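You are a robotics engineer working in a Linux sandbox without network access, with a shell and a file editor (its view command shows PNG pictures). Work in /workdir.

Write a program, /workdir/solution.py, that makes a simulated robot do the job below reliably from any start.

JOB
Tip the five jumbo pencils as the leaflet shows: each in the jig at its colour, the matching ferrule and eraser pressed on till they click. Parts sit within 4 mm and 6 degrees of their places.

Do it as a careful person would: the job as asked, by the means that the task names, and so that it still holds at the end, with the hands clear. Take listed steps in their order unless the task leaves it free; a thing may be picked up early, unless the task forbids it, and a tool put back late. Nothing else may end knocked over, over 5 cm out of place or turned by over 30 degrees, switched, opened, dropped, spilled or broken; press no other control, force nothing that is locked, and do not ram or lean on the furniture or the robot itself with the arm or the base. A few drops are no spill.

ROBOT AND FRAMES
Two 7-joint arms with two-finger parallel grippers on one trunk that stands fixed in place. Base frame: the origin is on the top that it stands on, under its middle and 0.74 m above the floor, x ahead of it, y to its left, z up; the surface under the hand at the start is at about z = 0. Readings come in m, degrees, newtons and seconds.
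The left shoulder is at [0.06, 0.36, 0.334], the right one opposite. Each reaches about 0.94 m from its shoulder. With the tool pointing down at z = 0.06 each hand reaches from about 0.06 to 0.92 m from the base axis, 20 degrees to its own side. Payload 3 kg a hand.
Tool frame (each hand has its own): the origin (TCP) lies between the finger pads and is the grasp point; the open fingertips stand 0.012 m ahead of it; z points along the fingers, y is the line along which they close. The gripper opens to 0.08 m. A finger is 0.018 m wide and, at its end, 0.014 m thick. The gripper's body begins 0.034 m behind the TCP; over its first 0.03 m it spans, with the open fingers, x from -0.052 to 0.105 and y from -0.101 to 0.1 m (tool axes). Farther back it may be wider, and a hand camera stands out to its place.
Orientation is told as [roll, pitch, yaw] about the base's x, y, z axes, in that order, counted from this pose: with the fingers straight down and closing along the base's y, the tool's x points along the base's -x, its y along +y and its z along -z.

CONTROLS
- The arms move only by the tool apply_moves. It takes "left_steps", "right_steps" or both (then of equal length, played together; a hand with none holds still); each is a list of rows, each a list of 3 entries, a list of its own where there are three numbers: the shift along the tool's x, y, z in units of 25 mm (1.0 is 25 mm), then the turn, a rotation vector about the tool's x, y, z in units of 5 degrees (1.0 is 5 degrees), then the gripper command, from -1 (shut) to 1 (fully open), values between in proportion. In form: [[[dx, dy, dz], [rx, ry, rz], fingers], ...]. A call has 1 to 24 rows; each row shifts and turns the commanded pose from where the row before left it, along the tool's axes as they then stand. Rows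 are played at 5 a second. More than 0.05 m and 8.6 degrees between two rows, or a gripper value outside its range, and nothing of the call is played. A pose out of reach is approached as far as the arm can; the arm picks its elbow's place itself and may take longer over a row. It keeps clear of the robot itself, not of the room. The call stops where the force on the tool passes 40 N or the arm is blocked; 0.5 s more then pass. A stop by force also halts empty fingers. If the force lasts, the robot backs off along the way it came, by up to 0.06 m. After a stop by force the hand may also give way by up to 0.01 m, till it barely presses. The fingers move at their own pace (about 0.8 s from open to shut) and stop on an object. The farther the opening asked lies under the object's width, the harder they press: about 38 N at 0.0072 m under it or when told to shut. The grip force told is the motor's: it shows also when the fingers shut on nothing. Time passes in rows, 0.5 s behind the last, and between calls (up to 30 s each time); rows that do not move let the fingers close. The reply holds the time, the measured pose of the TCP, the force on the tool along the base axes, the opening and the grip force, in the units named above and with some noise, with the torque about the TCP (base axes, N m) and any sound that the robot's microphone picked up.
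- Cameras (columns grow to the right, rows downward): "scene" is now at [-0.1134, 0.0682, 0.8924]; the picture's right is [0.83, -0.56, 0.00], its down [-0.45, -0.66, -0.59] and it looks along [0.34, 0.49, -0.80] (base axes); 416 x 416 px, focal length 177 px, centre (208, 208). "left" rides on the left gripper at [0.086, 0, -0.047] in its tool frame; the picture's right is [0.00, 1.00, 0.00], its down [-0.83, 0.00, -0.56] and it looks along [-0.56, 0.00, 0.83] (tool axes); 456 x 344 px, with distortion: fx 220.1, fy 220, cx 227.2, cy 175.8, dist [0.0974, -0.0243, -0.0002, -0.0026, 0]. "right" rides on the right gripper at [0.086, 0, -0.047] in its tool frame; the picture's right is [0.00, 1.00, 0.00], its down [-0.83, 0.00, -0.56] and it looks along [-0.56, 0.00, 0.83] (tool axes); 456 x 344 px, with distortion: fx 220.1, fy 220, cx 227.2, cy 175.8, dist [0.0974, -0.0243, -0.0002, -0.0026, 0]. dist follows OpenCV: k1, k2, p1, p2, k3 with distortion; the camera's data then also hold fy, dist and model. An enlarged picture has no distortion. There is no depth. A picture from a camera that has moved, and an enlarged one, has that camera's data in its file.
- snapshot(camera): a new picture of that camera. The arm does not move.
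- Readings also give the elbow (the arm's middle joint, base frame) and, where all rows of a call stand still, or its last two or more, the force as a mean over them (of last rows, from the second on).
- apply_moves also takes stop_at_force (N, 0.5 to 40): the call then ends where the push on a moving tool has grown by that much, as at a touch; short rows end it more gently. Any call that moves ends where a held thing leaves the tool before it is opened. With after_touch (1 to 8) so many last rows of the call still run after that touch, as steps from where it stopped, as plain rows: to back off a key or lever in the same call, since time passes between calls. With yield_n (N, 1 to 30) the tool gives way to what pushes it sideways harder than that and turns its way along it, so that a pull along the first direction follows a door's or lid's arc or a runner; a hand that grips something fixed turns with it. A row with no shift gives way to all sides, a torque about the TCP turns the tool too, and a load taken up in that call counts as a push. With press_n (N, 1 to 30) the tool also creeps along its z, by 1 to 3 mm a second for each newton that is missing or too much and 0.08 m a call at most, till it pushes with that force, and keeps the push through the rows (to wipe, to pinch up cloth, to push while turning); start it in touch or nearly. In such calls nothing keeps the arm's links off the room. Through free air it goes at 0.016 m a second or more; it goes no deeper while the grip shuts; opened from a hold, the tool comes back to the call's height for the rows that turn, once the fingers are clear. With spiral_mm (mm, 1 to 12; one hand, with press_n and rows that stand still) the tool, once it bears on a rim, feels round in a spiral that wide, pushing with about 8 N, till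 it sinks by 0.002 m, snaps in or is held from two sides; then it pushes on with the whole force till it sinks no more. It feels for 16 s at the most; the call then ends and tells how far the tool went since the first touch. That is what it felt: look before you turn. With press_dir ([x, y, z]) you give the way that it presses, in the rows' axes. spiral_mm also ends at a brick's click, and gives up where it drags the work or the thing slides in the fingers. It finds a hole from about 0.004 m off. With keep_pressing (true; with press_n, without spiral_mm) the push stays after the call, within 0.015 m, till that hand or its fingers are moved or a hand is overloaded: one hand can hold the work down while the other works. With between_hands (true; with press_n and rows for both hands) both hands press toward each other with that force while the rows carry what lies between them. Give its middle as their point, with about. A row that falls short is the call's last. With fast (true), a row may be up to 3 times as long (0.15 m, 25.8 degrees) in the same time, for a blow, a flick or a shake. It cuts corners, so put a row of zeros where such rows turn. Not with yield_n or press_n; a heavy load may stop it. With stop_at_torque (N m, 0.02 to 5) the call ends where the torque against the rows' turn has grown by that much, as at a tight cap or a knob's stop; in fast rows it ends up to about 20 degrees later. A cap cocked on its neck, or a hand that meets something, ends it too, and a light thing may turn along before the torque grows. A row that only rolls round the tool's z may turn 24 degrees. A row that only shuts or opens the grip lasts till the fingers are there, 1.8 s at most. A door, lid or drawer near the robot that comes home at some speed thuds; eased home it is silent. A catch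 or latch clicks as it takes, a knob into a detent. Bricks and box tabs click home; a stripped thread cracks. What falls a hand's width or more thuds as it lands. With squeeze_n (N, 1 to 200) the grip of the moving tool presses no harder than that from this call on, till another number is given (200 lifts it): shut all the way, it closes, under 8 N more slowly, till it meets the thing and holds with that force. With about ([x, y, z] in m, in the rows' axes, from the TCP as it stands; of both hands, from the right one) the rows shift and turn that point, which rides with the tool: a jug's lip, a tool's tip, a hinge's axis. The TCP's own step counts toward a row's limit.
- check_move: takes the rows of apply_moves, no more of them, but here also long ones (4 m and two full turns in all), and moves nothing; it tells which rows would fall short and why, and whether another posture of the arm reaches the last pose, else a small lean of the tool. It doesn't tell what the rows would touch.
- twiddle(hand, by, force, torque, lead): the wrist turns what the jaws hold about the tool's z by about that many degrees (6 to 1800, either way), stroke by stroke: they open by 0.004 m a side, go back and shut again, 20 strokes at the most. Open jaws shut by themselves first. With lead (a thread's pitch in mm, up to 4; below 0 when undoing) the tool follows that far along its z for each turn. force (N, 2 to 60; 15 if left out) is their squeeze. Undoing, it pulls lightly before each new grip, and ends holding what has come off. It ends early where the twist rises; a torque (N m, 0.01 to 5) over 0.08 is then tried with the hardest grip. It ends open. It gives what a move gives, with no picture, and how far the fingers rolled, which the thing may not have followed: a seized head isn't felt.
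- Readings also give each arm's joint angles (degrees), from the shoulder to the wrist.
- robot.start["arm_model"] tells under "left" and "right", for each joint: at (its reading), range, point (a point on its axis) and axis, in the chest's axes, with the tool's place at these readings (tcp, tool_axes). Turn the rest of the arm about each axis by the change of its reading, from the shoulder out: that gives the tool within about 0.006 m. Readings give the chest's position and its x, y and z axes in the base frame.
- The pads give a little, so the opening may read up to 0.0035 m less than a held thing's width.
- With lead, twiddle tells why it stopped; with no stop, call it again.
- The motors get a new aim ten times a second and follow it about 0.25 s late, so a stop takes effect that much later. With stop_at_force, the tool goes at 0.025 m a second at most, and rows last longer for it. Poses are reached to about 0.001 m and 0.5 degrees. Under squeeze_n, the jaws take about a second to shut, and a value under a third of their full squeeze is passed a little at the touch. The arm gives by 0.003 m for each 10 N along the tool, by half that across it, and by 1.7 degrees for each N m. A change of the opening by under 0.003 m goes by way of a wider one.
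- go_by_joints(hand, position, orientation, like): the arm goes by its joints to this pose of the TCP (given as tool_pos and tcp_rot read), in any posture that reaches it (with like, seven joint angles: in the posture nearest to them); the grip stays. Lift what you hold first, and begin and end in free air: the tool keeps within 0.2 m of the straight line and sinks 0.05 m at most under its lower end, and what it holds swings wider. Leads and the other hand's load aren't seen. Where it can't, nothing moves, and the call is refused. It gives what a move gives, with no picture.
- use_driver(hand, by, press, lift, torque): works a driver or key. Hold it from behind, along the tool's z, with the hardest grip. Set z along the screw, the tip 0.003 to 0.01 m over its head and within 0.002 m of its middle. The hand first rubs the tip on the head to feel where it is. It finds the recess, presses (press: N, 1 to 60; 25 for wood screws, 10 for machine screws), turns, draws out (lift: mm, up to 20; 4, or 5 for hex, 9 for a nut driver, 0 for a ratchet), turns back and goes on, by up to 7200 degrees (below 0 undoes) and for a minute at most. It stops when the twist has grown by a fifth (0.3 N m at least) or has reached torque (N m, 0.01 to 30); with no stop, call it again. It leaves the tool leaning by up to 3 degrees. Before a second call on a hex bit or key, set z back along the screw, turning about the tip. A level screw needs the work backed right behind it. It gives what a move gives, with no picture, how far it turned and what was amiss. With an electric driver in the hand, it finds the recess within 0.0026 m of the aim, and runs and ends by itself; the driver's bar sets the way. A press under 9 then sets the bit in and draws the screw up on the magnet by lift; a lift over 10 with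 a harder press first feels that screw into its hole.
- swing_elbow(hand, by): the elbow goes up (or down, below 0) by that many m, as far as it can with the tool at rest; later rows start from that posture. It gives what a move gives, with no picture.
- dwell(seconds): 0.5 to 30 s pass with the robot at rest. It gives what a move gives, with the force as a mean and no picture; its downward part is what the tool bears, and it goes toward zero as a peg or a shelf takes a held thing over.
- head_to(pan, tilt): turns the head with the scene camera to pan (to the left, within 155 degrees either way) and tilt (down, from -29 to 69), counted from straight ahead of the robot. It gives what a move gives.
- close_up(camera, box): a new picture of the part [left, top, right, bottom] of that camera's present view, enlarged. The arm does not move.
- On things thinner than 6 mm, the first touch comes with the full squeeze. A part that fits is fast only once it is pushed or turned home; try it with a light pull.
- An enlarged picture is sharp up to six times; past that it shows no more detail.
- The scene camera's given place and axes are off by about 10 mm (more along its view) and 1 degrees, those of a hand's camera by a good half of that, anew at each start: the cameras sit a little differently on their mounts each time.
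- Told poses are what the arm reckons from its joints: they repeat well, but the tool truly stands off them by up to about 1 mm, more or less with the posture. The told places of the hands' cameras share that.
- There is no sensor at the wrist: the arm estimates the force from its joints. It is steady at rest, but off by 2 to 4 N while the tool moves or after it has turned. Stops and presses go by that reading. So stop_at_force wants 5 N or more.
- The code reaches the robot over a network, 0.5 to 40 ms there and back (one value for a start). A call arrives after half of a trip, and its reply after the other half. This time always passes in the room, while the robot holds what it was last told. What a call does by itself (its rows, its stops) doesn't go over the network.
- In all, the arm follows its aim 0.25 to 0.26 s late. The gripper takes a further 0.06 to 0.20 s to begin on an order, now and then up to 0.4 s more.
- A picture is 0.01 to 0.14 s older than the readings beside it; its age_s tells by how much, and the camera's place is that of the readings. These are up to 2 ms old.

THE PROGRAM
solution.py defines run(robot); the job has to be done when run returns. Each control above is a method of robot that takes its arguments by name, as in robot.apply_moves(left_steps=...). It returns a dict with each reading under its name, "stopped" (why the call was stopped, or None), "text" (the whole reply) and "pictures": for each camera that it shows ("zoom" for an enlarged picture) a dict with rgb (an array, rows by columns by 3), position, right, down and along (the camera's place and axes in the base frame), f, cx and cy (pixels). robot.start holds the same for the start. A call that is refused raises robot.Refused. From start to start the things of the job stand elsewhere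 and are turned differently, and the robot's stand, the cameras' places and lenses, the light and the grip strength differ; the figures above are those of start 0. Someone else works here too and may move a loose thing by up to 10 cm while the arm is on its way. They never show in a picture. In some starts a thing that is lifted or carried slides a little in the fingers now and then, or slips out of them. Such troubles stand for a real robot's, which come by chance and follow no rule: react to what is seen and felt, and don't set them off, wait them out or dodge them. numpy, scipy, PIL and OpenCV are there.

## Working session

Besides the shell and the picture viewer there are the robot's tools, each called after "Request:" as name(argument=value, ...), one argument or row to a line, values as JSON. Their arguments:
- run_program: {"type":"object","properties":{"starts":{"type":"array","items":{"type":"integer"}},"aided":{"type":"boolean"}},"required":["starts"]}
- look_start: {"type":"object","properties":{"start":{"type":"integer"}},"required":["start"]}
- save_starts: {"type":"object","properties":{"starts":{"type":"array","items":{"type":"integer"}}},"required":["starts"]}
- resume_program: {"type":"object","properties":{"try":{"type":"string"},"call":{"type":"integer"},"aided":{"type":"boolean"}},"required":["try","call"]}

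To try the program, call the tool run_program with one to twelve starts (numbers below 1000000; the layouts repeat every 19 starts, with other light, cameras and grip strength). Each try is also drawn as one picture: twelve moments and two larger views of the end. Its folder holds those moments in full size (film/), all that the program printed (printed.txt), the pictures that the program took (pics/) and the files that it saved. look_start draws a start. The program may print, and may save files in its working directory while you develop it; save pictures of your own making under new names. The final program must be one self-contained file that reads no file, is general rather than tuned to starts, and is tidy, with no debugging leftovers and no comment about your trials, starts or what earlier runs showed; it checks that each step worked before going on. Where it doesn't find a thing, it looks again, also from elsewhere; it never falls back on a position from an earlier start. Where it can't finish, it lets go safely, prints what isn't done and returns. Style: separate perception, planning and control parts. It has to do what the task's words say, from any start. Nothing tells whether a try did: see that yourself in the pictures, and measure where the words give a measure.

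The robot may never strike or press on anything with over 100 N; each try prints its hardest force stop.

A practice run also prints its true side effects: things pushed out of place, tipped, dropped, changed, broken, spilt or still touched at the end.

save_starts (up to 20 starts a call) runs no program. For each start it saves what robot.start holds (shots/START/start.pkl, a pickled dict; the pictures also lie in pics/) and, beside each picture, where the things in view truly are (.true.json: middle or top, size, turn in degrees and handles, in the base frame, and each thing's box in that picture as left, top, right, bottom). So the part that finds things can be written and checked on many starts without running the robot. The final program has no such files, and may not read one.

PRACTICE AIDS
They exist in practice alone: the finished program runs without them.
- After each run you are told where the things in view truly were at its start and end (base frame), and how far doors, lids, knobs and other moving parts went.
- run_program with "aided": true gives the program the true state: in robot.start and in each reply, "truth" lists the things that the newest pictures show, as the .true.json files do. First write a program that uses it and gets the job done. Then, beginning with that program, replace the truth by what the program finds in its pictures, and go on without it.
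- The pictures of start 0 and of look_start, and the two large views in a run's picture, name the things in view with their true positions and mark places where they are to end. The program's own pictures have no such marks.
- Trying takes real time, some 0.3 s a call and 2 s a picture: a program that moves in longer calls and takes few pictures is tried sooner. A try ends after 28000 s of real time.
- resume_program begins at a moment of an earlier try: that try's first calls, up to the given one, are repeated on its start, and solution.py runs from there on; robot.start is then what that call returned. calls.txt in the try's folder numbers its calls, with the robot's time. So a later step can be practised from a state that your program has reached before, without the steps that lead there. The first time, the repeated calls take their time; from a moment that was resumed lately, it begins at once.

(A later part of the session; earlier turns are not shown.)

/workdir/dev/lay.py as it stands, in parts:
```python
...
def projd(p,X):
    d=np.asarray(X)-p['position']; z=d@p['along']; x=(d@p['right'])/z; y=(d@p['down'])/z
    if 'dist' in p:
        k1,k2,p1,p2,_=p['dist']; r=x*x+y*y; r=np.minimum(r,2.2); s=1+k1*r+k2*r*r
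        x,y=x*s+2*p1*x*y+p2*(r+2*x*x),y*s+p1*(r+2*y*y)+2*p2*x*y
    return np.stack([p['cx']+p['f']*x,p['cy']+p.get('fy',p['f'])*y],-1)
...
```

View /workdir/pics/m.png

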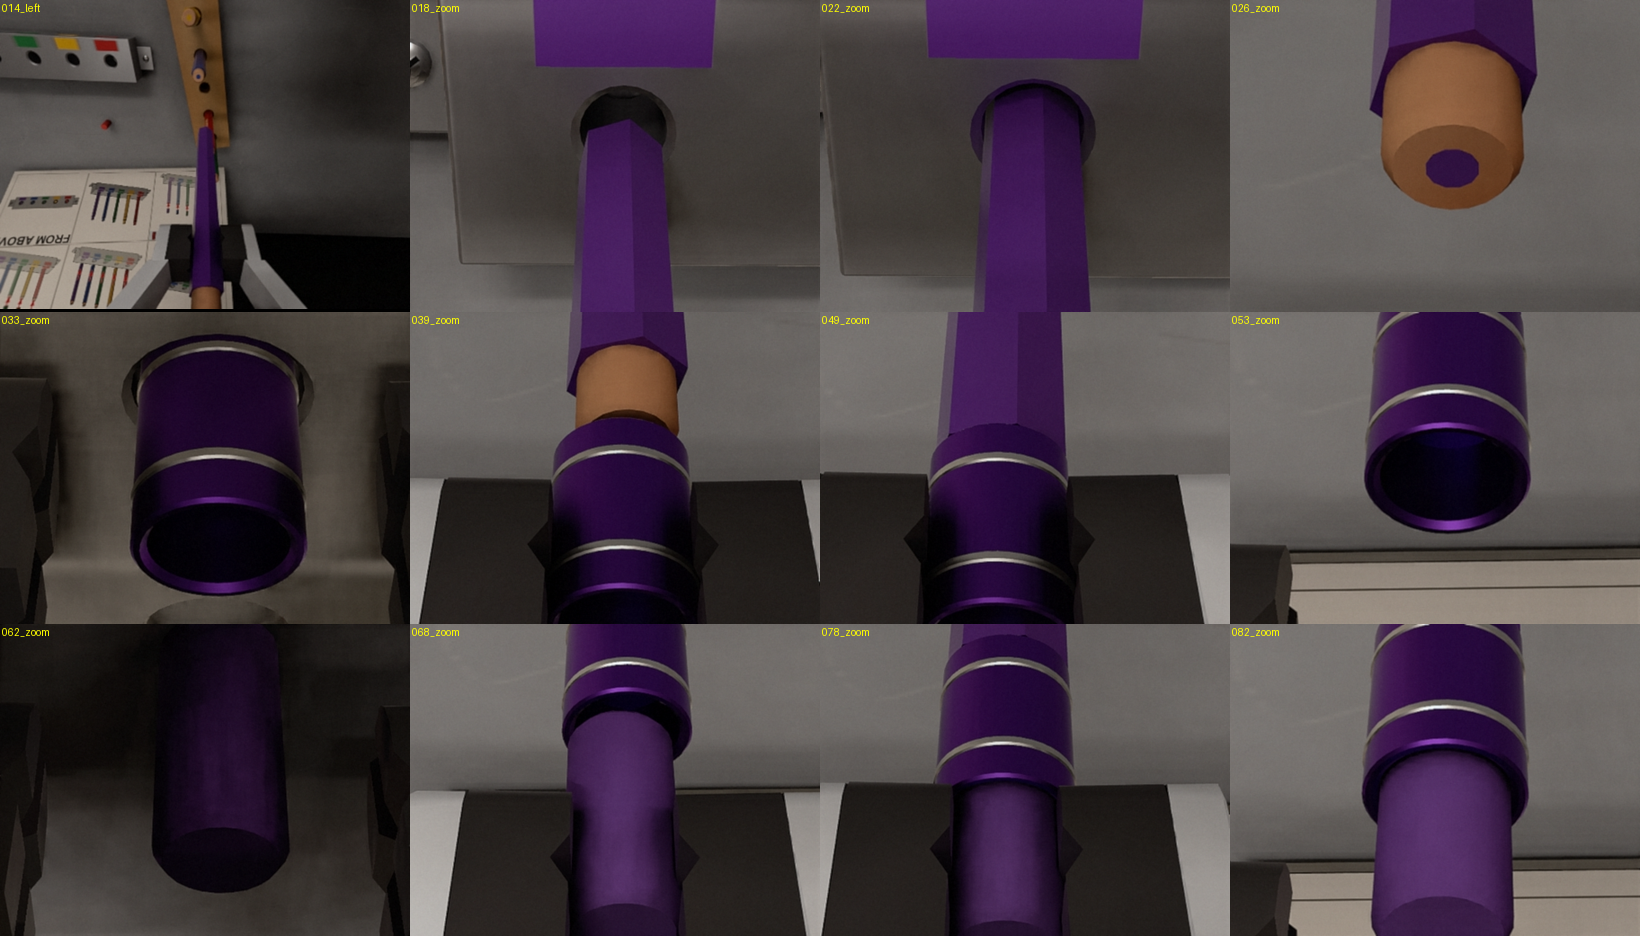

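```bash
mkdir -p /workdir/src; cd /workdir; cat > src/1_model.py <<'E'
"""Tip five jumbo pencils: stand each in the jig at its colour, then press on ferrules and erasers.

The file has five parts: models, perception, planning, control and the job itself.
Lengths are in metres and angles in degrees, in the base frame unless said otherwise.
"""
import itertools
from dataclasses import dataclass, field, replace
from functools import cached_property, lru_cache

import cv2
import numpy as np
from scipy.optimize import least_squares
from scipy.spatial.transform import Rotation

# ======================================================================================
# Models: geometry, the parts, the robot and the bench
# ======================================================================================

X, Y, UP = np.eye(3)


def unit(vector):
    return vector / np.linalg.norm(vector, axis=-1, keepdims=True)


def turn(axis, degrees):
    """Rotation matrix about a unit axis (a stack of them for an array of angles)."""
    return Rotation.from_rotvec(np.multiply.outer(np.radians(degrees), axis)).as_matrix()


def angle_between(a, b):
    return np.degrees(np.arccos(np.clip(unit(a) @ unit(b), -1, 1)))


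def axes_along(axis):
    """Axes whose z is the given direction and whose y is level."""
    level = np.cross(UP, axis)
    level = unit(level) if np.linalg.norm(level) > 1e-6 else Y
    return np.column_stack([np.cross(level, axis), level, axis])


@dataclass(frozen=True, eq=False)
class Pose:
    p: np.ndarray
    R: np.ndarray = field(default_factory=lambda: np.eye(3))

    def __matmul__(self, other):
        return Pose(self.p + self.R @ other.p, self.R @ other.R)

    def inverse(self):
        return Pose(-self.R.T @ self.p, self.R.T)

    def apply(self, points):
        return np.asarray(points) @ self.R.T + self.p

    def shifted(self, by):
        return Pose(self.p + by, self.R)


@dataclass(frozen=True, eq=False)
class Solid:
    """A box whose cross-section is grown by a radius; with no width, a cylinder along its z."""
    pose: Pose
    half: tuple
    radius: float = 0.0

    @staticmethod
    def cylinder(start, end, radius):
        start, end = np.asarray(start, float), np.asarray(end, float)
        pose = Pose((start + end) / 2, axes_along(unit(end - start)))
        return Solid(pose, (0, 0, np.linalg.norm(end - start) / 2), radius)

    @staticmethod
    def slab(foot, size, radius=0.0):
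        return Solid(foot.shifted(UP * size[2] / 2), tuple(np.divide(size, 2)), radius)

    @property
    def top(self):
        return self.pose.p[2] + self.half[2]

    def distance(self, points):
        beyond = np.abs((points - self.pose.p) @ self.pose.R) - self.half
        x, y, z = beyond[..., 0], beyond[..., 1], beyond[..., 2]
        return _corner_distance(_corner_distance(x, y) - self.radius, z)


def _corner_distance(a, b):
    return np.hypot(np.maximum(a, 0), np.maximum(b, 0)) + np.minimum(np.maximum(a, b), 0)


@dataclass(frozen=True)
class Kind:
    """A sort of part. All are round rods; heights count from the rod's foot."""
    name: str
    radius: float
    length: float
    seat: float      # height of the foot over the bench once assembled
    entry: float     # how far it goes into or onto its mate
    bare: float      # length at the foot that the fingers leave free
    profile: tuple   # (height, radius) of the circles that outline its coloured body


PENCIL = Kind("pencil", 0.0066, 0.138, 0.006, 0.030, 0.112, ((0, 0.0065), (0.130, 0.0065)))
FERRULE = Kind("ferrule", 0.007, 0.018, 0.136, 0.008, 0.007, ((0, 0.0069), (0.018, 0.0069)))
ERASER = Kind("eraser", 0.0055, 0.021, 0.146, 0.008, 0.0105,
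              ((0, 0.0045), (0.001, 0.0054), (0.020, 0.0054), (0.021, 0.0045)))
TENON_PROFILE = ((0.130, 0.0054), (0.137, 0.0054), (0.138, 0.0045))

COLOURS = ("red", "yellow", "green", "blue", "purple")   # along the jig, as the leaflet has it
JIG_SIZE = (0.052, 0.248, 0.036)
JIG_EARS_SIZE = (0.028, 0.288, 0.009)
JIG_PITCH = 0.048
LABEL_SIZE = (0.012, 0.028)
LABEL_OFFSET = -0.018
BLOCK_SIZE = (0.216, 0.060, 0.032)
BLOCK_FLOOR = 0.008
BOARD_SIZE = (0.216, 0.090, 0.012)
LEAFLET_SIZE = (0.193, 0.420, 0.265)


def jig_point(colour, across=0.0, height=JIG_SIZE[2]):
    """A point at the station of that colour, in the jig's own frame."""
    return np.array([across, (2 - COLOURS.index(colour)) * JIG_PITCH, height])


@dataclass(eq=False)
class Part:
    """Its pose lies at the middle of its foot, z along it; None while its place is unknown."""
    kind: Kind
    colour: str
    pose: Pose = None
    fitted: bool = False

    def __str__(self):
        return f"{self.colour} {self.kind.name}"

    @property
    def axis(self):
        return self.pose.R[:, 2]

    @property
    def upright(self):
        return self.axis[2] > 0.85

    @property
    def middle(self):
        return self.at(self.kind.length / 2)

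    def at(self, height):
        return self.pose.p + self.axis * height

    def solid(self):
        return Solid.cylinder(self.pose.p, self.at(self.kind.length), self.kind.radius + 0.0015)


@dataclass
class Bench:
    """What is known of the things around the robot."""
    parts: list
    mast: list
    jig: Pose = None
    leaflets: list = field(default_factory=list)
    trays: list = field(default_factory=list)     # the pencil block and the tip board
    clutter: list = field(default_factory=list)

    def part(self, kind, colour):
        return next(p for p in self.parts if p.kind is kind and p.colour == colour)

    def seat(self, part):
        return Pose(self.jig.apply(jig_point(part.colour, height=part.kind.seat)))

    def jig_solids(self):
        if self.jig is None:
            return []
        return [Solid.slab(self.jig, size, 0.0005) for size in (JIG_SIZE, JIG_EARS_SIZE)]

    def furniture(self):
        return self.mast + self.jig_solids() + self.leaflets + self.trays + self.clutter

    def solids(self, without=()):
        known = [p for p in self.parts if p.pose is not None and p not in without]
        return self.furniture() + [p.solid() for p in known]

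    def ground(self, point):
        """Height of the surface under a point."""
        spot = np.array([point[0], point[1], 0.004])
        return max([s.top for s in self.jig_solids() + self.trays if s.distance(spot) < -s.radius],
                   default=0.0)


def mast_solids(head_position, pan):
    """The stand of the scene camera, between the two arms."""
    plate = Pose(np.zeros(3), turn(UP, pan)) @ Pose(np.array([0.01, 0, 0.09]))
    return [Solid.cylinder((0, 0, 0), (0, 0, 0.06), 0.055),
            Solid(plate, (0.065, 0.035, 0.04), 0.004),
            Solid.cylinder((0, 0, 0.11), head_position, 0.03)]


def leaflet_solids(foot):
    """The two leaning faces of a tent card."""
    depth, width, height = LEAFLET_SIZE
    lean = np.degrees(np.arctan2(depth / 2, height))
    half = (0.002, width / 2 + 0.004, np.hypot(depth / 2, height) / 2 + 0.008)
    return [Solid(foot @ Pose(np.array([side * depth / 4, 0, height / 2]), turn(Y, -side * lean)),
                  half, 0.006) for side in (-1, 1)]


FULL_OPENING = 0.08
FINGERTIP = 0.012
FINGER_HALF_WIDTH = 0.009
TOOL_DOWN = np.diag([-1.0, 1.0, -1.0])
CAMERA_MOUNT = Pose(np.array([0.086, 0, -0.047]), turn(Y, -34.2) @ turn(UP, 90))


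def tool_axes(yaw, pitch):
    """Tool pointing down; a positive pitch leans the hand away from its camera's side."""
    return turn(UP, yaw) @ turn(Y, pitch) @ TOOL_DOWN


def _box_skin(x, y, z, spacing):
    ticks = [np.linspace(a, b, int(np.ceil((b - a) / spacing)) + 1) for a, b in (x, y, z)]
    grid = np.stack(np.meshgrid(*ticks, indexing="ij"), -1)
    skin = np.ones(grid.shape[:3], bool)
    skin[1:-1, 1:-1, 1:-1] = False
    return grid[skin]


def finger_points(opening):
    """Points on the finger at +y, in the tool frame."""
    width = (-FINGER_HALF_WIDTH, FINGER_HALF_WIDTH)
    return np.vstack([_box_skin(width, (0, 0.0145), (-0.009, FINGERTIP), 0.0055),
                      _box_skin((-0.01, 0.01), (0.008, 0.021), (-0.019, -0.012), 0.008),
                      _box_skin((-0.011, 0.011), (0.01, 0.026), (-0.036, -0.022), 0.008)
                      ]) + Y * opening / 2


@lru_cache(maxsize=None)
def hand_points(opening):
    """Points on the hand in the tool frame, and the margin that each has to keep."""
    finger = finger_points(opening)
    body = np.vstack([_box_skin((-0.019, 0.019), (-0.1, 0.1), (-0.066, -0.036), 0.0125),
                      _box_skin((-0.029, 0.029), (-0.1, 0.1), (-0.16, -0.08), 0.017),
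                      _box_skin((-0.052, -0.03), (-0.016, 0.016), (-0.098, -0.048), 0.012),
                      _box_skin((0.03, 0.08), (-0.005, 0.005), (-0.09, -0.074), 0.012),
                      CAMERA_MOUNT.apply(_box_skin((-0.012, 0.012), (-0.012, 0.012),
                                                   (-0.028, -0.004), 0.012))])
    points = np.vstack([finger, finger * (1, -1, 1), body])
    return points, np.r_[np.zeros(2 * len(finger)), np.full(len(body), 0.004)]


class ArmModel:
    """Kinematics and bulk of an arm. The left one is the mirror image of the right one."""

    UPPER = np.array([0.0825, 0, 0.316])
    FORE = np.array([-0.0825, 0, 0.384])
    HAND = np.array([-0.088, 0, 0.207])
    # Balls (x, y, z, radius) that fill the links, in the frames of `_frames`.
    BALLS = (((0, 0, -0.3, 0.07), (0, 0, -0.24, 0.066), (0, 0, -0.18, 0.062), (0, 0, -0.12, 0.062),
              (-0.07, 0, -0.3, 0.095)),
             ((0, 0.06, 0, 0.065), (0, -0.06, 0, 0.065), (0, 0.035, -0.07, 0.06),
              (0, -0.035, -0.07, 0.06)),
             ((0, 0, 0.08, 0.07), (0, 0, 0.16, 0.062), (0.03, 0, 0.24, 0.07),
              (0.0825, 0.055, 0.316, 0.06), (0.0825, -0.055, 0.316, 0.06)),
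             ((0, 0, -0.3, 0.065), (0, 0, -0.22, 0.06), (0, 0.05, -0.14, 0.045),
              (0, -0.05, -0.14, 0.045), (0, 0.07, -0.07, 0.042), (0, -0.07, -0.07, 0.042),
              (0, 0.075, 0, 0.054), (0, -0.075, 0, 0.054), (0, 0.035, 0, 0.054),
              (0, -0.035, 0, 0.054), (0, 0, 0, 0.055)),
             ((-0.044, 0, 0, 0.054), (-0.088, 0, -0.035, 0.05), (-0.088, 0, 0.01, 0.048),
              (-0.088, 0, 0.045, 0.047), (-0.088, 0, 0.075, 0.047)))
    TRUNK_BALLS = sum(map(len, BALLS[:3]))   # these come first: base, shoulder and upper arm
    WRIST_BALLS = 10                         # these come last

    def __init__(self, description, chest):
        self.shoulder = np.add(chest, description["point"][0])
        self.limits = np.array(description["range"])
        self.side = np.sign(self.shoulder[1])
        self._mirror = np.diag([1.0, -self.side, 1.0])

    def _frames(self, joints):
        turns = Rotation.from_rotvec(np.radians(joints)[:, None] * [UP, Y, UP, Y, UP, Y, UP])
        first, second, third, fourth, fifth, sixth, seventh = turns.as_matrix()
        origin = np.zeros(3)
        upper = first @ second @ third
        fore = upper @ fourth
        wrist = upper @ self.UPPER + fore @ self.FORE
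        hand = fore @ fifth @ sixth
        return [Pose(origin), Pose(origin, first), Pose(origin, upper), Pose(wrist, fore @ fifth),
                Pose(wrist, hand), Pose(wrist + hand @ self.HAND, hand @ seventh)]

    def tool(self, joints):
        tool = self._frames(joints)[-1]
        return Pose(self._mirror @ tool.p + self.shoulder, self._mirror @ tool.R @ self._mirror)

    def balls(self, joints):
        centres = [frame.apply(np.array(balls)[:, :3])
                   for frame, balls in zip(self._frames(joints), self.BALLS)]
        radii = np.array([ball[3] for balls in self.BALLS for ball in balls])
        return np.vstack(centres) @ self._mirror + self.shoulder, radii

    def postures(self, tool, margin=4.0):
        """Joint angles that reach a tool pose, one row each, found by stepping the last joint."""
        last = np.arange(self.limits[6, 0], self.limits[6, 1], 3.0)
        hand = self._mirror @ tool.R @ self._mirror @ turn(UP, -last)
        wrist = self._mirror @ (tool.p - self.shoulder) - hand @ self.HAND
        upper, fore = np.linalg.norm(self.UPPER), np.linalg.norm(self.FORE)
        bend = ((wrist ** 2).sum(1) - upper ** 2 - fore ** 2) / (2 * upper * fore)
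        fourth = np.degrees(np.arccos(np.clip(bend, -1, 1))) + angle_between(self.UPPER, self.FORE)
        in_fore = turn(Y, -fourth) @ self.UPPER + self.FORE
        in_hand = np.einsum("nji,nj->ni", hand, wrist)
        fold = in_fore[:, 2] / np.hypot(in_hand[:, 0], in_hand[:, 2])
        rows = np.flatnonzero((np.abs(bend) < 0.96) & (np.abs(fold) < 1))
        if not len(rows):
            return np.empty((0, 7))
        sense = np.repeat([1, -1], len(rows))
        rows = np.tile(rows, 2)
        last, hand, fourth, in_fore, in_hand, fold = (
            values[rows] for values in (last, hand, fourth, in_fore, in_hand, fold))
        sixth = np.degrees(sense * np.arccos(fold) - np.arctan2(in_hand[:, 0], in_hand[:, 2]))
        folded = np.einsum("nij,nj->ni", turn(Y, sixth), in_hand)
        fifth = np.degrees(np.arctan2(0, in_fore[:, 0]) - np.arctan2(folded[:, 1], folded[:, 0]))
        arm = hand @ turn(Y, -sixth) @ turn(UP, -fifth) @ turn(Y, -fourth)
        shoulder = np.degrees([np.arctan2(arm[:, 1, 2], arm[:, 0, 2]),
                               np.arccos(np.clip(arm[:, 2, 2], -1, 1)),
                               np.arctan2(arm[:, 2, 1], -arm[:, 2, 0])]).T
        joints = np.column_stack([shoulder, fourth, fifth, sixth, last])
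        joints = np.vstack([joints, joints * (1, -1, 1, 1, 1, 1, 1) + (180, 0, 180, 0, 0, 0, 0)])
        joints[:, :6] = (joints[:, :6] + 180) % 360 - 180
        return joints[self.slack(joints).min(1) > margin]

    def slack(self, joints):
        """How far each joint is from its nearer limit."""
        return np.minimum(joints - self.limits[:, 0], self.limits[:, 1] - joints)
E
cat > dev/t1.py <<'E'
exec(open('src/1_model.py').read())
import pickle,sys,time
sys.path.insert(0,'dev')
from lay import projd
st=pickle.load(open('shots/1/start.pkl','rb'))
M={h:ArmModel(st['arm_model'][h],st['chest position']) for h in('left','right')}
log=pickle.load(open('runs/009_start1/log.pkl','rb'))
for l in log[:12:3]+log[-2:]:
  for h in M:
    q=np.array(l['st'][h+'_joint angles']); T=M[h].tool(q); R=Rotation.from_euler('xyz',l['st'][h+'_tcp_rot'],degrees=True).as_matrix()@TOOL_DOWN
    t=time.time();Q=M[h].postures(T);t=time.time()-t
    print(h,np.round(T.p-l['st'][h+'_tool_pos'],4),round(np.degrees(Rotation.from_matrix(R.T@T.R).magnitude()),2),len(Q),np.abs(Q-q).max(1).min().round(1),max(np.abs(M[h].tool(x).p-T.p).max() for x in Q).round(6),round(t,4))
print([np.round(pickle.load(open(f'shots/{s}/start.pkl','rb'))['pictures']['scene']['position'],3).tolist() for s in range(19)])
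outs=[]
l5=pickle.load(open('runs/005_start1/log.pkl','rb'))
for l in (log[-3],log[-2],log[-1],l5[0],l5[1],l5[2]):
    p=l['pic']; im=cv2.resize((255*(p['rgb']/255.)**0.55).astype(np.uint8),None,fx=1.4,fy=1.4)
    G=np.random.rand(400000,3)*[.3,.2,.6]-[.15,.1,0]
    d=np.min([s.distance(G) for s in mast_solids(st['pictures']['scene']['position'],1.5)],0)
    pts=[G[abs(d)<0.001]] if l is not l5[0] else []
    def vis(P): return ((P-p['position'])@p['along'])/np.linalg.norm(P-p['position'],axis=-1)>0.6
    for h in M:
        q=np.array(l['st'][h+'_joint angles'])
        for c,r in zip(*M[h].balls(q)):
            if vis(c): cv2.circle(im,tuple((projd(p,c)*1.4).astype(int).tolist()),int(1.4*r*p['f']/((c-p['position'])@p['along'])),(0,255,0))
        if h!=l['cam']: pts.append(M[h].tool(q).apply(hand_points(l['st'][h+'_opening'])[0]))
    for P in pts:
        for u,v in projd(p,P[vis(P)])*1.4: cv2.circle(im,(int(u),int(v)),0,(255,0,0))
    outs.append(im)
cv2.imwrite('pics/m.png',np.vstack([np.hstack(outs[:3]),np.hstack(outs[3:])])[...,::-1])
E
python3 dev/t1.py
```

```text
left [-0.0002  0.0001 -0.0005] 0.07 60 3.6 0.0 0.0008
right [-0.      0.0002 -0.0003] 0.08 66 0.8 0.0 0.0005
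left [-0.0001 -0.      0.0002] 0.08 60 4.0 0.0 0.0004
right [ 0.0001  0.0001 -0.0002] 0.08 66 0.8 0.0 0.0004
left [-0.0006 -0.0002 -0.0003] 0.04 66 8.2 0.0 0.0004
right [-0.      0.0001 -0.0002] 0.08 66 0.8 0.0 0.0005
left [-0.0002 -0.0008  0.0001] 0.13 58 5.2 0.0 0.0004
right [-0.      0.0001 -0.0003] 0.08 66 0.8 0.0 0.0005
left [-0.0001  0.0003  0.0002] 0.05 68 7.4 0.0 0.0005
right [ 0.0003 -0.0001  0.    ] 0.09 66 0.8 0.0 0.0004
left [-0.0004  0.     -0.0003] 0.09 71 0.4 0.0 0.0004
right [ 0.0001 -0.0004 -0.0004] 0.04 33 22.6 0.0 0.0005
[[-0.113, 0.068, 0.892], [-0.094, 0.002, 0.877], [-0.099, -0.004, 0.873], [-0.095, 0.008, 0.876], [-0.092, -0.01, 0.879], [-0.091, 0.006, 0.879], [-0.096, 0.018, 0.877], [-0.105, 0.05, 0.883], [-0.099, -0.006, 0.873], [-0.096, 0.003, 0.875], [-0.097, 0.002, 0.874], [-0.094, -0.008, 0.877], [-0.096, 0.016, 0.876], [-0.092, -0.013, 0.879], [-0.099, 0.001, 0.873], [-0.093, -0.006, 0.878], [-0.096, -0.009, 0.876], [-0.092, -0.01, 0.879], [-0.089, -0.009, 0.881]]Traceback (most recent call last):
  File "/workdir/dev/t1.py", line 30, in <module>
    cv2.imwrite('pics/m.png',np.vstack([np.hstack(outs[:3]),np.hstack(outs[3:])])[...,::-1])
                                        ~~~~~~~~~^^^^^^^^^^
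    return _nx.concatenate(arrs, 1, dtype=dtype, casting=casting)
           ~~~~~~~~~~~~~~~^^^^^^^^^^^^^^^^^^^^^^^^^^^^^^^^^^^^^^^
ValueError: all the input array dimensions except for the concatenation axis must match exactly, but along dimension 0, the array at index 0 has size 482 and the array at index 1 has size 486
```

View /workdir/pics/m.png

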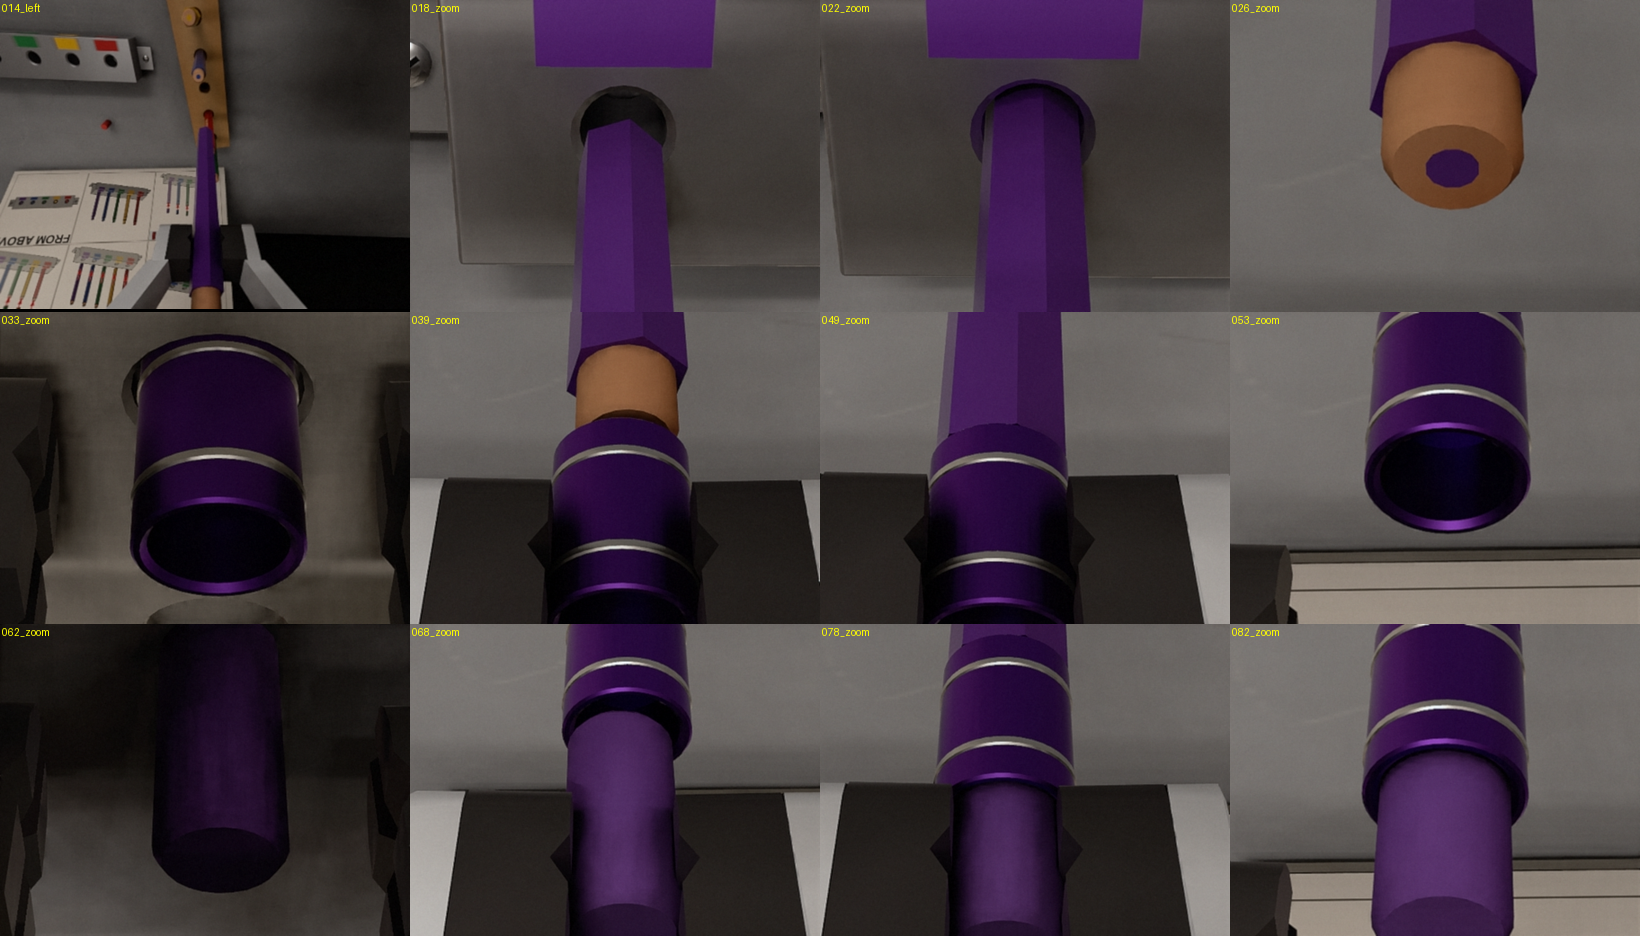

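```bash
cd /workdir && ls . src dev runs | head -100 && cat src/1_model.py
```

```text
.:
dev
mont.py
pics
runs
shots
solution.py
src
start0
surv.py

dev:
base.py
col.py
e1.py
e2.py
e3.py
e4.py
e5.py
e6.py
hand.py
jig1.py
lay.py
layouts.pkl
t1.py

runs:
002_start1
003_start1
004_start0
005_start1
006_start0
006_start1
006_start2
006_start3
006_start4
006_start5
006_start6
006_start7
006_start8
006_start9
007_start10
007_start11
007_start12
007_start13
007_start14
007_start15
007_start16
007_start17
007_start18
008_start1
009_start1
010_start13
011_start1

src:
1_model.py
"""Tip five jumbo pencils: stand each in the jig at its colour, then press on ferrules and erasers.

The file has five parts: models, perception, planning, control and the job itself.
Lengths are in metres and angles in degrees, in the base frame unless said otherwise.
"""
import itertools
from dataclasses import dataclass, field, replace
from functools import cached_property, lru_cache

import cv2
import numpy as np
from scipy.optimize import least_squares
from scipy.spatial.transform import Rotation

# ======================================================================================
# Models: geometry, the parts, the robot and the bench
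# ======================================================================================

X, Y, UP = np.eye(3)


def unit(vector):
    return vector / np.linalg.norm(vector, axis=-1, keepdims=True)


def turn(axis, degrees):
    """Rotation matrix about a unit axis (a stack of them for an array of angles)."""
    return Rotation.from_rotvec(np.multiply.outer(np.radians(degrees), axis)).as_matrix()


def angle_between(a, b):
    return np.degrees(np.arccos(np.clip(unit(a) @ unit(b), -1, 1)))


def axes_along(axis):
    """Axes whose z is the given direction and whose y is level."""
    level = np.cross(UP, axis)
    level = unit(level) if np.linalg.norm(level) > 1e-6 else Y
    return np.column_stack([np.cross(level, axis), level, axis])


@dataclass(frozen=True, eq=False)
class Pose:
    p: np.ndarray
    R: np.ndarray = field(default_factory=lambda: np.eye(3))

    def __matmul__(self, other):
        return Pose(self.p + self.R @ other.p, self.R @ other.R)

    def inverse(self):
        return Pose(-self.R.T @ self.p, self.R.T)

    def apply(self, points):
        return np.asarray(points) @ self.R.T + self.p

    def shifted(self, by):
        return Pose(self.p + by, self.R)


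@dataclass(frozen=True, eq=False)
class Solid:
    """A box whose cross-section is grown by a radius; with no width, a cylinder along its z."""
    pose: Pose
    half: tuple
    radius: float = 0.0

    @staticmethod
    def cylinder(start, end, radius):
        start, end = np.asarray(start, float), np.asarray(end, float)
        pose = Pose((start + end) / 2, axes_along(unit(end - start)))
        return Solid(pose, (0, 0, np.linalg.norm(end - start) / 2), radius)

    @staticmethod
    def slab(foot, size, radius=0.0):
        return Solid(foot.shifted(UP * size[2] / 2), tuple(np.divide(size, 2)), radius)

    @property
    def top(self):
        return self.pose.p[2] + self.half[2]

    def distance(self, points):
        beyond = np.abs((points - self.pose.p) @ self.pose.R) - self.half
        x, y, z = beyond[..., 0], beyond[..., 1], beyond[..., 2]
        return _corner_distance(_corner_distance(x, y) - self.radius, z)


def _corner_distance(a, b):
    return np.hypot(np.maximum(a, 0), np.maximum(b, 0)) + np.minimum(np.maximum(a, b), 0)


@dataclass(frozen=True)
class Kind:
    """A sort of part. All are round rods; heights count from the rod's foot."""
    name: str
    radius: float
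    length: float
    seat: float      # height of the foot over the bench once assembled
    entry: float     # how far it goes into or onto its mate
    bare: float      # length at the foot that the fingers leave free
    profile: tuple   # (height, radius) of the circles that outline its coloured body


PENCIL = Kind("pencil", 0.0066, 0.138, 0.006, 0.030, 0.112, ((0, 0.0065), (0.130, 0.0065)))
FERRULE = Kind("ferrule", 0.007, 0.018, 0.136, 0.008, 0.007, ((0, 0.0069), (0.018, 0.0069)))
ERASER = Kind("eraser", 0.0055, 0.021, 0.146, 0.008, 0.0105,
              ((0, 0.0045), (0.001, 0.0054), (0.020, 0.0054), (0.021, 0.0045)))
TENON_PROFILE = ((0.130, 0.0054), (0.137, 0.0054), (0.138, 0.0045))

COLOURS = ("red", "yellow", "green", "blue", "purple")   # along the jig, as the leaflet has it
JIG_SIZE = (0.052, 0.248, 0.036)
JIG_EARS_SIZE = (0.028, 0.288, 0.009)
JIG_PITCH = 0.048
LABEL_SIZE = (0.012, 0.028)
LABEL_OFFSET = -0.018
BLOCK_SIZE = (0.216, 0.060, 0.032)
BLOCK_FLOOR = 0.008
BOARD_SIZE = (0.216, 0.090, 0.012)
LEAFLET_SIZE = (0.193, 0.420, 0.265)


def jig_point(colour, across=0.0, height=JIG_SIZE[2]):
    """A point at the station of that colour, in the jig's own frame."""
    return np.array([across, (2 - COLOURS.index(colour)) * JIG_PITCH, height])


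@dataclass(eq=False)
class Part:
    """Its pose lies at the middle of its foot, z along it; None while its place is unknown."""
    kind: Kind
    colour: str
    pose: Pose = None
    fitted: bool = False

    def __str__(self):
        return f"{self.colour} {self.kind.name}"

    @property
    def axis(self):
        return self.pose.R[:, 2]

    @property
    def upright(self):
        return self.axis[2] > 0.85

    @property
    def middle(self):
        return self.at(self.kind.length / 2)

    def at(self, height):
        return self.pose.p + self.axis * height

    def solid(self):
        return Solid.cylinder(self.pose.p, self.at(self.kind.length), self.kind.radius + 0.0015)


@dataclass
class Bench:
    """What is known of the things around the robot."""
    parts: list
    mast: list
    jig: Pose = None
    leaflets: list = field(default_factory=list)
    trays: list = field(default_factory=list)     # the pencil block and the tip board
    clutter: list = field(default_factory=list)

    def part(self, kind, colour):
        return next(p for p in self.parts if p.kind is kind and p.colour == colour)

    def seat(self, part):
        return Pose(self.jig.apply(jig_point(part.colour, height=part.kind.seat)))

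    def jig_solids(self):
        if self.jig is None:
            return []
        return [Solid.slab(self.jig, size, 0.0005) for size in (JIG_SIZE, JIG_EARS_SIZE)]

    def furniture(self):
        return self.mast + self.jig_solids() + self.leaflets + self.trays + self.clutter

    def solids(self, without=()):
        known = [p for p in self.parts if p.pose is not None and p not in without]
        return self.furniture() + [p.solid() for p in known]

    def ground(self, point):
        """Height of the surface under a point."""
        spot = np.array([point[0], point[1], 0.004])
        return max([s.top for s in self.jig_solids() + self.trays if s.distance(spot) < -s.radius],
                   default=0.0)


def mast_solids(head_position, pan):
    """The stand of the scene camera, between the two arms."""
    plate = Pose(np.zeros(3), turn(UP, pan)) @ Pose(np.array([0.01, 0, 0.09]))
    return [Solid.cylinder((0, 0, 0), (0, 0, 0.06), 0.055),
            Solid(plate, (0.065, 0.035, 0.04), 0.004),
            Solid.cylinder((0, 0, 0.11), head_position, 0.03)]


def leaflet_solids(foot):
    """The two leaning faces of a tent card."""
    depth, width, height = LEAFLET_SIZE
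    lean = np.degrees(np.arctan2(depth / 2, height))
    half = (0.002, width / 2 + 0.004, np.hypot(depth / 2, height) / 2 + 0.008)
    return [Solid(foot @ Pose(np.array([side * depth / 4, 0, height / 2]), turn(Y, -side * lean)),
                  half, 0.006) for side in (-1, 1)]


FULL_OPENING = 0.08
FINGERTIP = 0.012
FINGER_HALF_WIDTH = 0.009
TOOL_DOWN = np.diag([-1.0, 1.0, -1.0])
CAMERA_MOUNT = Pose(np.array([0.086, 0, -0.047]), turn(Y, -34.2) @ turn(UP, 90))


def tool_axes(yaw, pitch):
    """Tool pointing down; a positive pitch leans the hand away from its camera's side."""
    return turn(UP, yaw) @ turn(Y, pitch) @ TOOL_DOWN


def _box_skin(x, y, z, spacing):
    ticks = [np.linspace(a, b, int(np.ceil((b - a) / spacing)) + 1) for a, b in (x, y, z)]
    grid = np.stack(np.meshgrid(*ticks, indexing="ij"), -1)
    skin = np.ones(grid.shape[:3], bool)
    skin[1:-1, 1:-1, 1:-1] = False
    return grid[skin]


def finger_points(opening):
    """Points on the finger at +y, in the tool frame."""
    width = (-FINGER_HALF_WIDTH, FINGER_HALF_WIDTH)
    return np.vstack([_box_skin(width, (0, 0.0145), (-0.009, FINGERTIP), 0.0055),
                      _box_skin((-0.01, 0.01), (0.008, 0.021), (-0.019, -0.012), 0.008),
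                      _box_skin((-0.011, 0.011), (0.01, 0.026), (-0.036, -0.022), 0.008)
                      ]) + Y * opening / 2


@lru_cache(maxsize=None)
def hand_points(opening):
    """Points on the hand in the tool frame, and the margin that each has to keep."""
    finger = finger_points(opening)
    body = np.vstack([_box_skin((-0.019, 0.019), (-0.1, 0.1), (-0.066, -0.036), 0.0125),
                      _box_skin((-0.029, 0.029), (-0.1, 0.1), (-0.16, -0.08), 0.017),
                      _box_skin((-0.052, -0.03), (-0.016, 0.016), (-0.098, -0.048), 0.012),
                      _box_skin((0.03, 0.08), (-0.005, 0.005), (-0.09, -0.074), 0.012),
                      CAMERA_MOUNT.apply(_box_skin((-0.012, 0.012), (-0.012, 0.012),
                                                   (-0.028, -0.004), 0.012))])
    points = np.vstack([finger, finger * (1, -1, 1), body])
    return points, np.r_[np.zeros(2 * len(finger)), np.full(len(body), 0.004)]


class ArmModel:
    """Kinematics and bulk of an arm. The left one is the mirror image of the right one."""

    UPPER = np.array([0.0825, 0, 0.316])
    FORE = np.array([-0.0825, 0, 0.384])
    HAND = np.array([-0.088, 0, 0.207])
    # Balls (x, y, z, radius) that fill the links, in the frames of `_frames`.
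    BALLS = (((0, 0, -0.3, 0.07), (0, 0, -0.24, 0.066), (0, 0, -0.18, 0.062), (0, 0, -0.12, 0.062),
              (-0.07, 0, -0.3, 0.095)),
             ((0, 0.06, 0, 0.065), (0, -0.06, 0, 0.065), (0, 0.035, -0.07, 0.06),
              (0, -0.035, -0.07, 0.06)),
             ((0, 0, 0.08, 0.07), (0, 0, 0.16, 0.062), (0.03, 0, 0.24, 0.07),
              (0.0825, 0.055, 0.316, 0.06), (0.0825, -0.055, 0.316, 0.06)),
             ((0, 0, -0.3, 0.065), (0, 0, -0.22, 0.06), (0, 0.05, -0.14, 0.045),
              (0, -0.05, -0.14, 0.045), (0, 0.07, -0.07, 0.042), (0, -0.07, -0.07, 0.042),
              (0, 0.075, 0, 0.054), (0, -0.075, 0, 0.054), (0, 0.035, 0, 0.054),
              (0, -0.035, 0, 0.054), (0, 0, 0, 0.055)),
             ((-0.044, 0, 0, 0.054), (-0.088, 0, -0.035, 0.05), (-0.088, 0, 0.01, 0.048),
              (-0.088, 0, 0.045, 0.047), (-0.088, 0, 0.075, 0.047)))
    TRUNK_BALLS = sum(map(len, BALLS[:3]))   # these come first: base, shoulder and upper arm
    WRIST_BALLS = 10                         # these come last

    def __init__(self, description, chest):
        self.shoulder = np.add(chest, description["point"][0])
        self.limits = np.array(description["range"])
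        self.side = np.sign(self.shoulder[1])
        self._mirror = np.diag([1.0, -self.side, 1.0])

    def _frames(self, joints):
        turns = Rotation.from_rotvec(np.radians(joints)[:, None] * [UP, Y, UP, Y, UP, Y, UP])
        first, second, third, fourth, fifth, sixth, seventh = turns.as_matrix()
        origin = np.zeros(3)
        upper = first @ second @ third
        fore = upper @ fourth
        wrist = upper @ self.UPPER + fore @ self.FORE
        hand = fore @ fifth @ sixth
        return [Pose(origin), Pose(origin, first), Pose(origin, upper), Pose(wrist, fore @ fifth),
                Pose(wrist, hand), Pose(wrist + hand @ self.HAND, hand @ seventh)]

    def tool(self, joints):
        tool = self._frames(joints)[-1]
        return Pose(self._mirror @ tool.p + self.shoulder, self._mirror @ tool.R @ self._mirror)

    def balls(self, joints):
        centres = [frame.apply(np.array(balls)[:, :3])
                   for frame, balls in zip(self._frames(joints), self.BALLS)]
        radii = np.array([ball[3] for balls in self.BALLS for ball in balls])
        return np.vstack(centres) @ self._mirror + self.shoulder, radii

    def postures(self, tool, margin=4.0):
        """Joint angles that reach a tool pose, one row each, found by stepping the last joint."""
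        last = np.arange(self.limits[6, 0], self.limits[6, 1], 3.0)
        hand = self._mirror @ tool.R @ self._mirror @ turn(UP, -last)
        wrist = self._mirror @ (tool.p - self.shoulder) - hand @ self.HAND
        upper, fore = np.linalg.norm(self.UPPER), np.linalg.norm(self.FORE)
        bend = ((wrist ** 2).sum(1) - upper ** 2 - fore ** 2) / (2 * upper * fore)
        fourth = np.degrees(np.arccos(np.clip(bend, -1, 1))) + angle_between(self.UPPER, self.FORE)
        in_fore = turn(Y, -fourth) @ self.UPPER + self.FORE
        in_hand = np.einsum("nji,nj->ni", hand, wrist)
        fold = in_fore[:, 2] / np.hypot(in_hand[:, 0], in_hand[:, 2])
        rows = np.flatnonzero((np.abs(bend) < 0.96) & (np.abs(fold) < 1))
        if not len(rows):
            return np.empty((0, 7))
        sense = np.repeat([1, -1], len(rows))
        rows = np.tile(rows, 2)
        last, hand, fourth, in_fore, in_hand, fold = (
            values[rows] for values in (last, hand, fourth, in_fore, in_hand, fold))
        sixth = np.degrees(sense * np.arccos(fold) - np.arctan2(in_hand[:, 0], in_hand[:, 2]))
        folded = np.einsum("nij,nj->ni", turn(Y, sixth), in_hand)
        fifth = np.degrees(np.arctan2(0, in_fore[:, 0]) - np.arctan2(folded[:, 1], folded[:, 0]))
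        arm = hand @ turn(Y, -sixth) @ turn(UP, -fifth) @ turn(Y, -fourth)
        shoulder = np.degrees([np.arctan2(arm[:, 1, 2], arm[:, 0, 2]),
                               np.arccos(np.clip(arm[:, 2, 2], -1, 1)),
                               np.arctan2(arm[:, 2, 1], -arm[:, 2, 0])]).T
        joints = np.column_stack([shoulder, fourth, fifth, sixth, last])
        joints = np.vstack([joints, joints * (1, -1, 1, 1, 1, 1, 1) + (180, 0, 180, 0, 0, 0, 0)])
        joints[:, :6] = (joints[:, :6] + 180) % 360 - 180
        return joints[self.slack(joints).min(1) > margin]

    def slack(self, joints):
        """How far each joint is from its nearer limit."""
        return np.minimum(joints - self.limits[:, 0], self.limits[:, 1] - joints)
```

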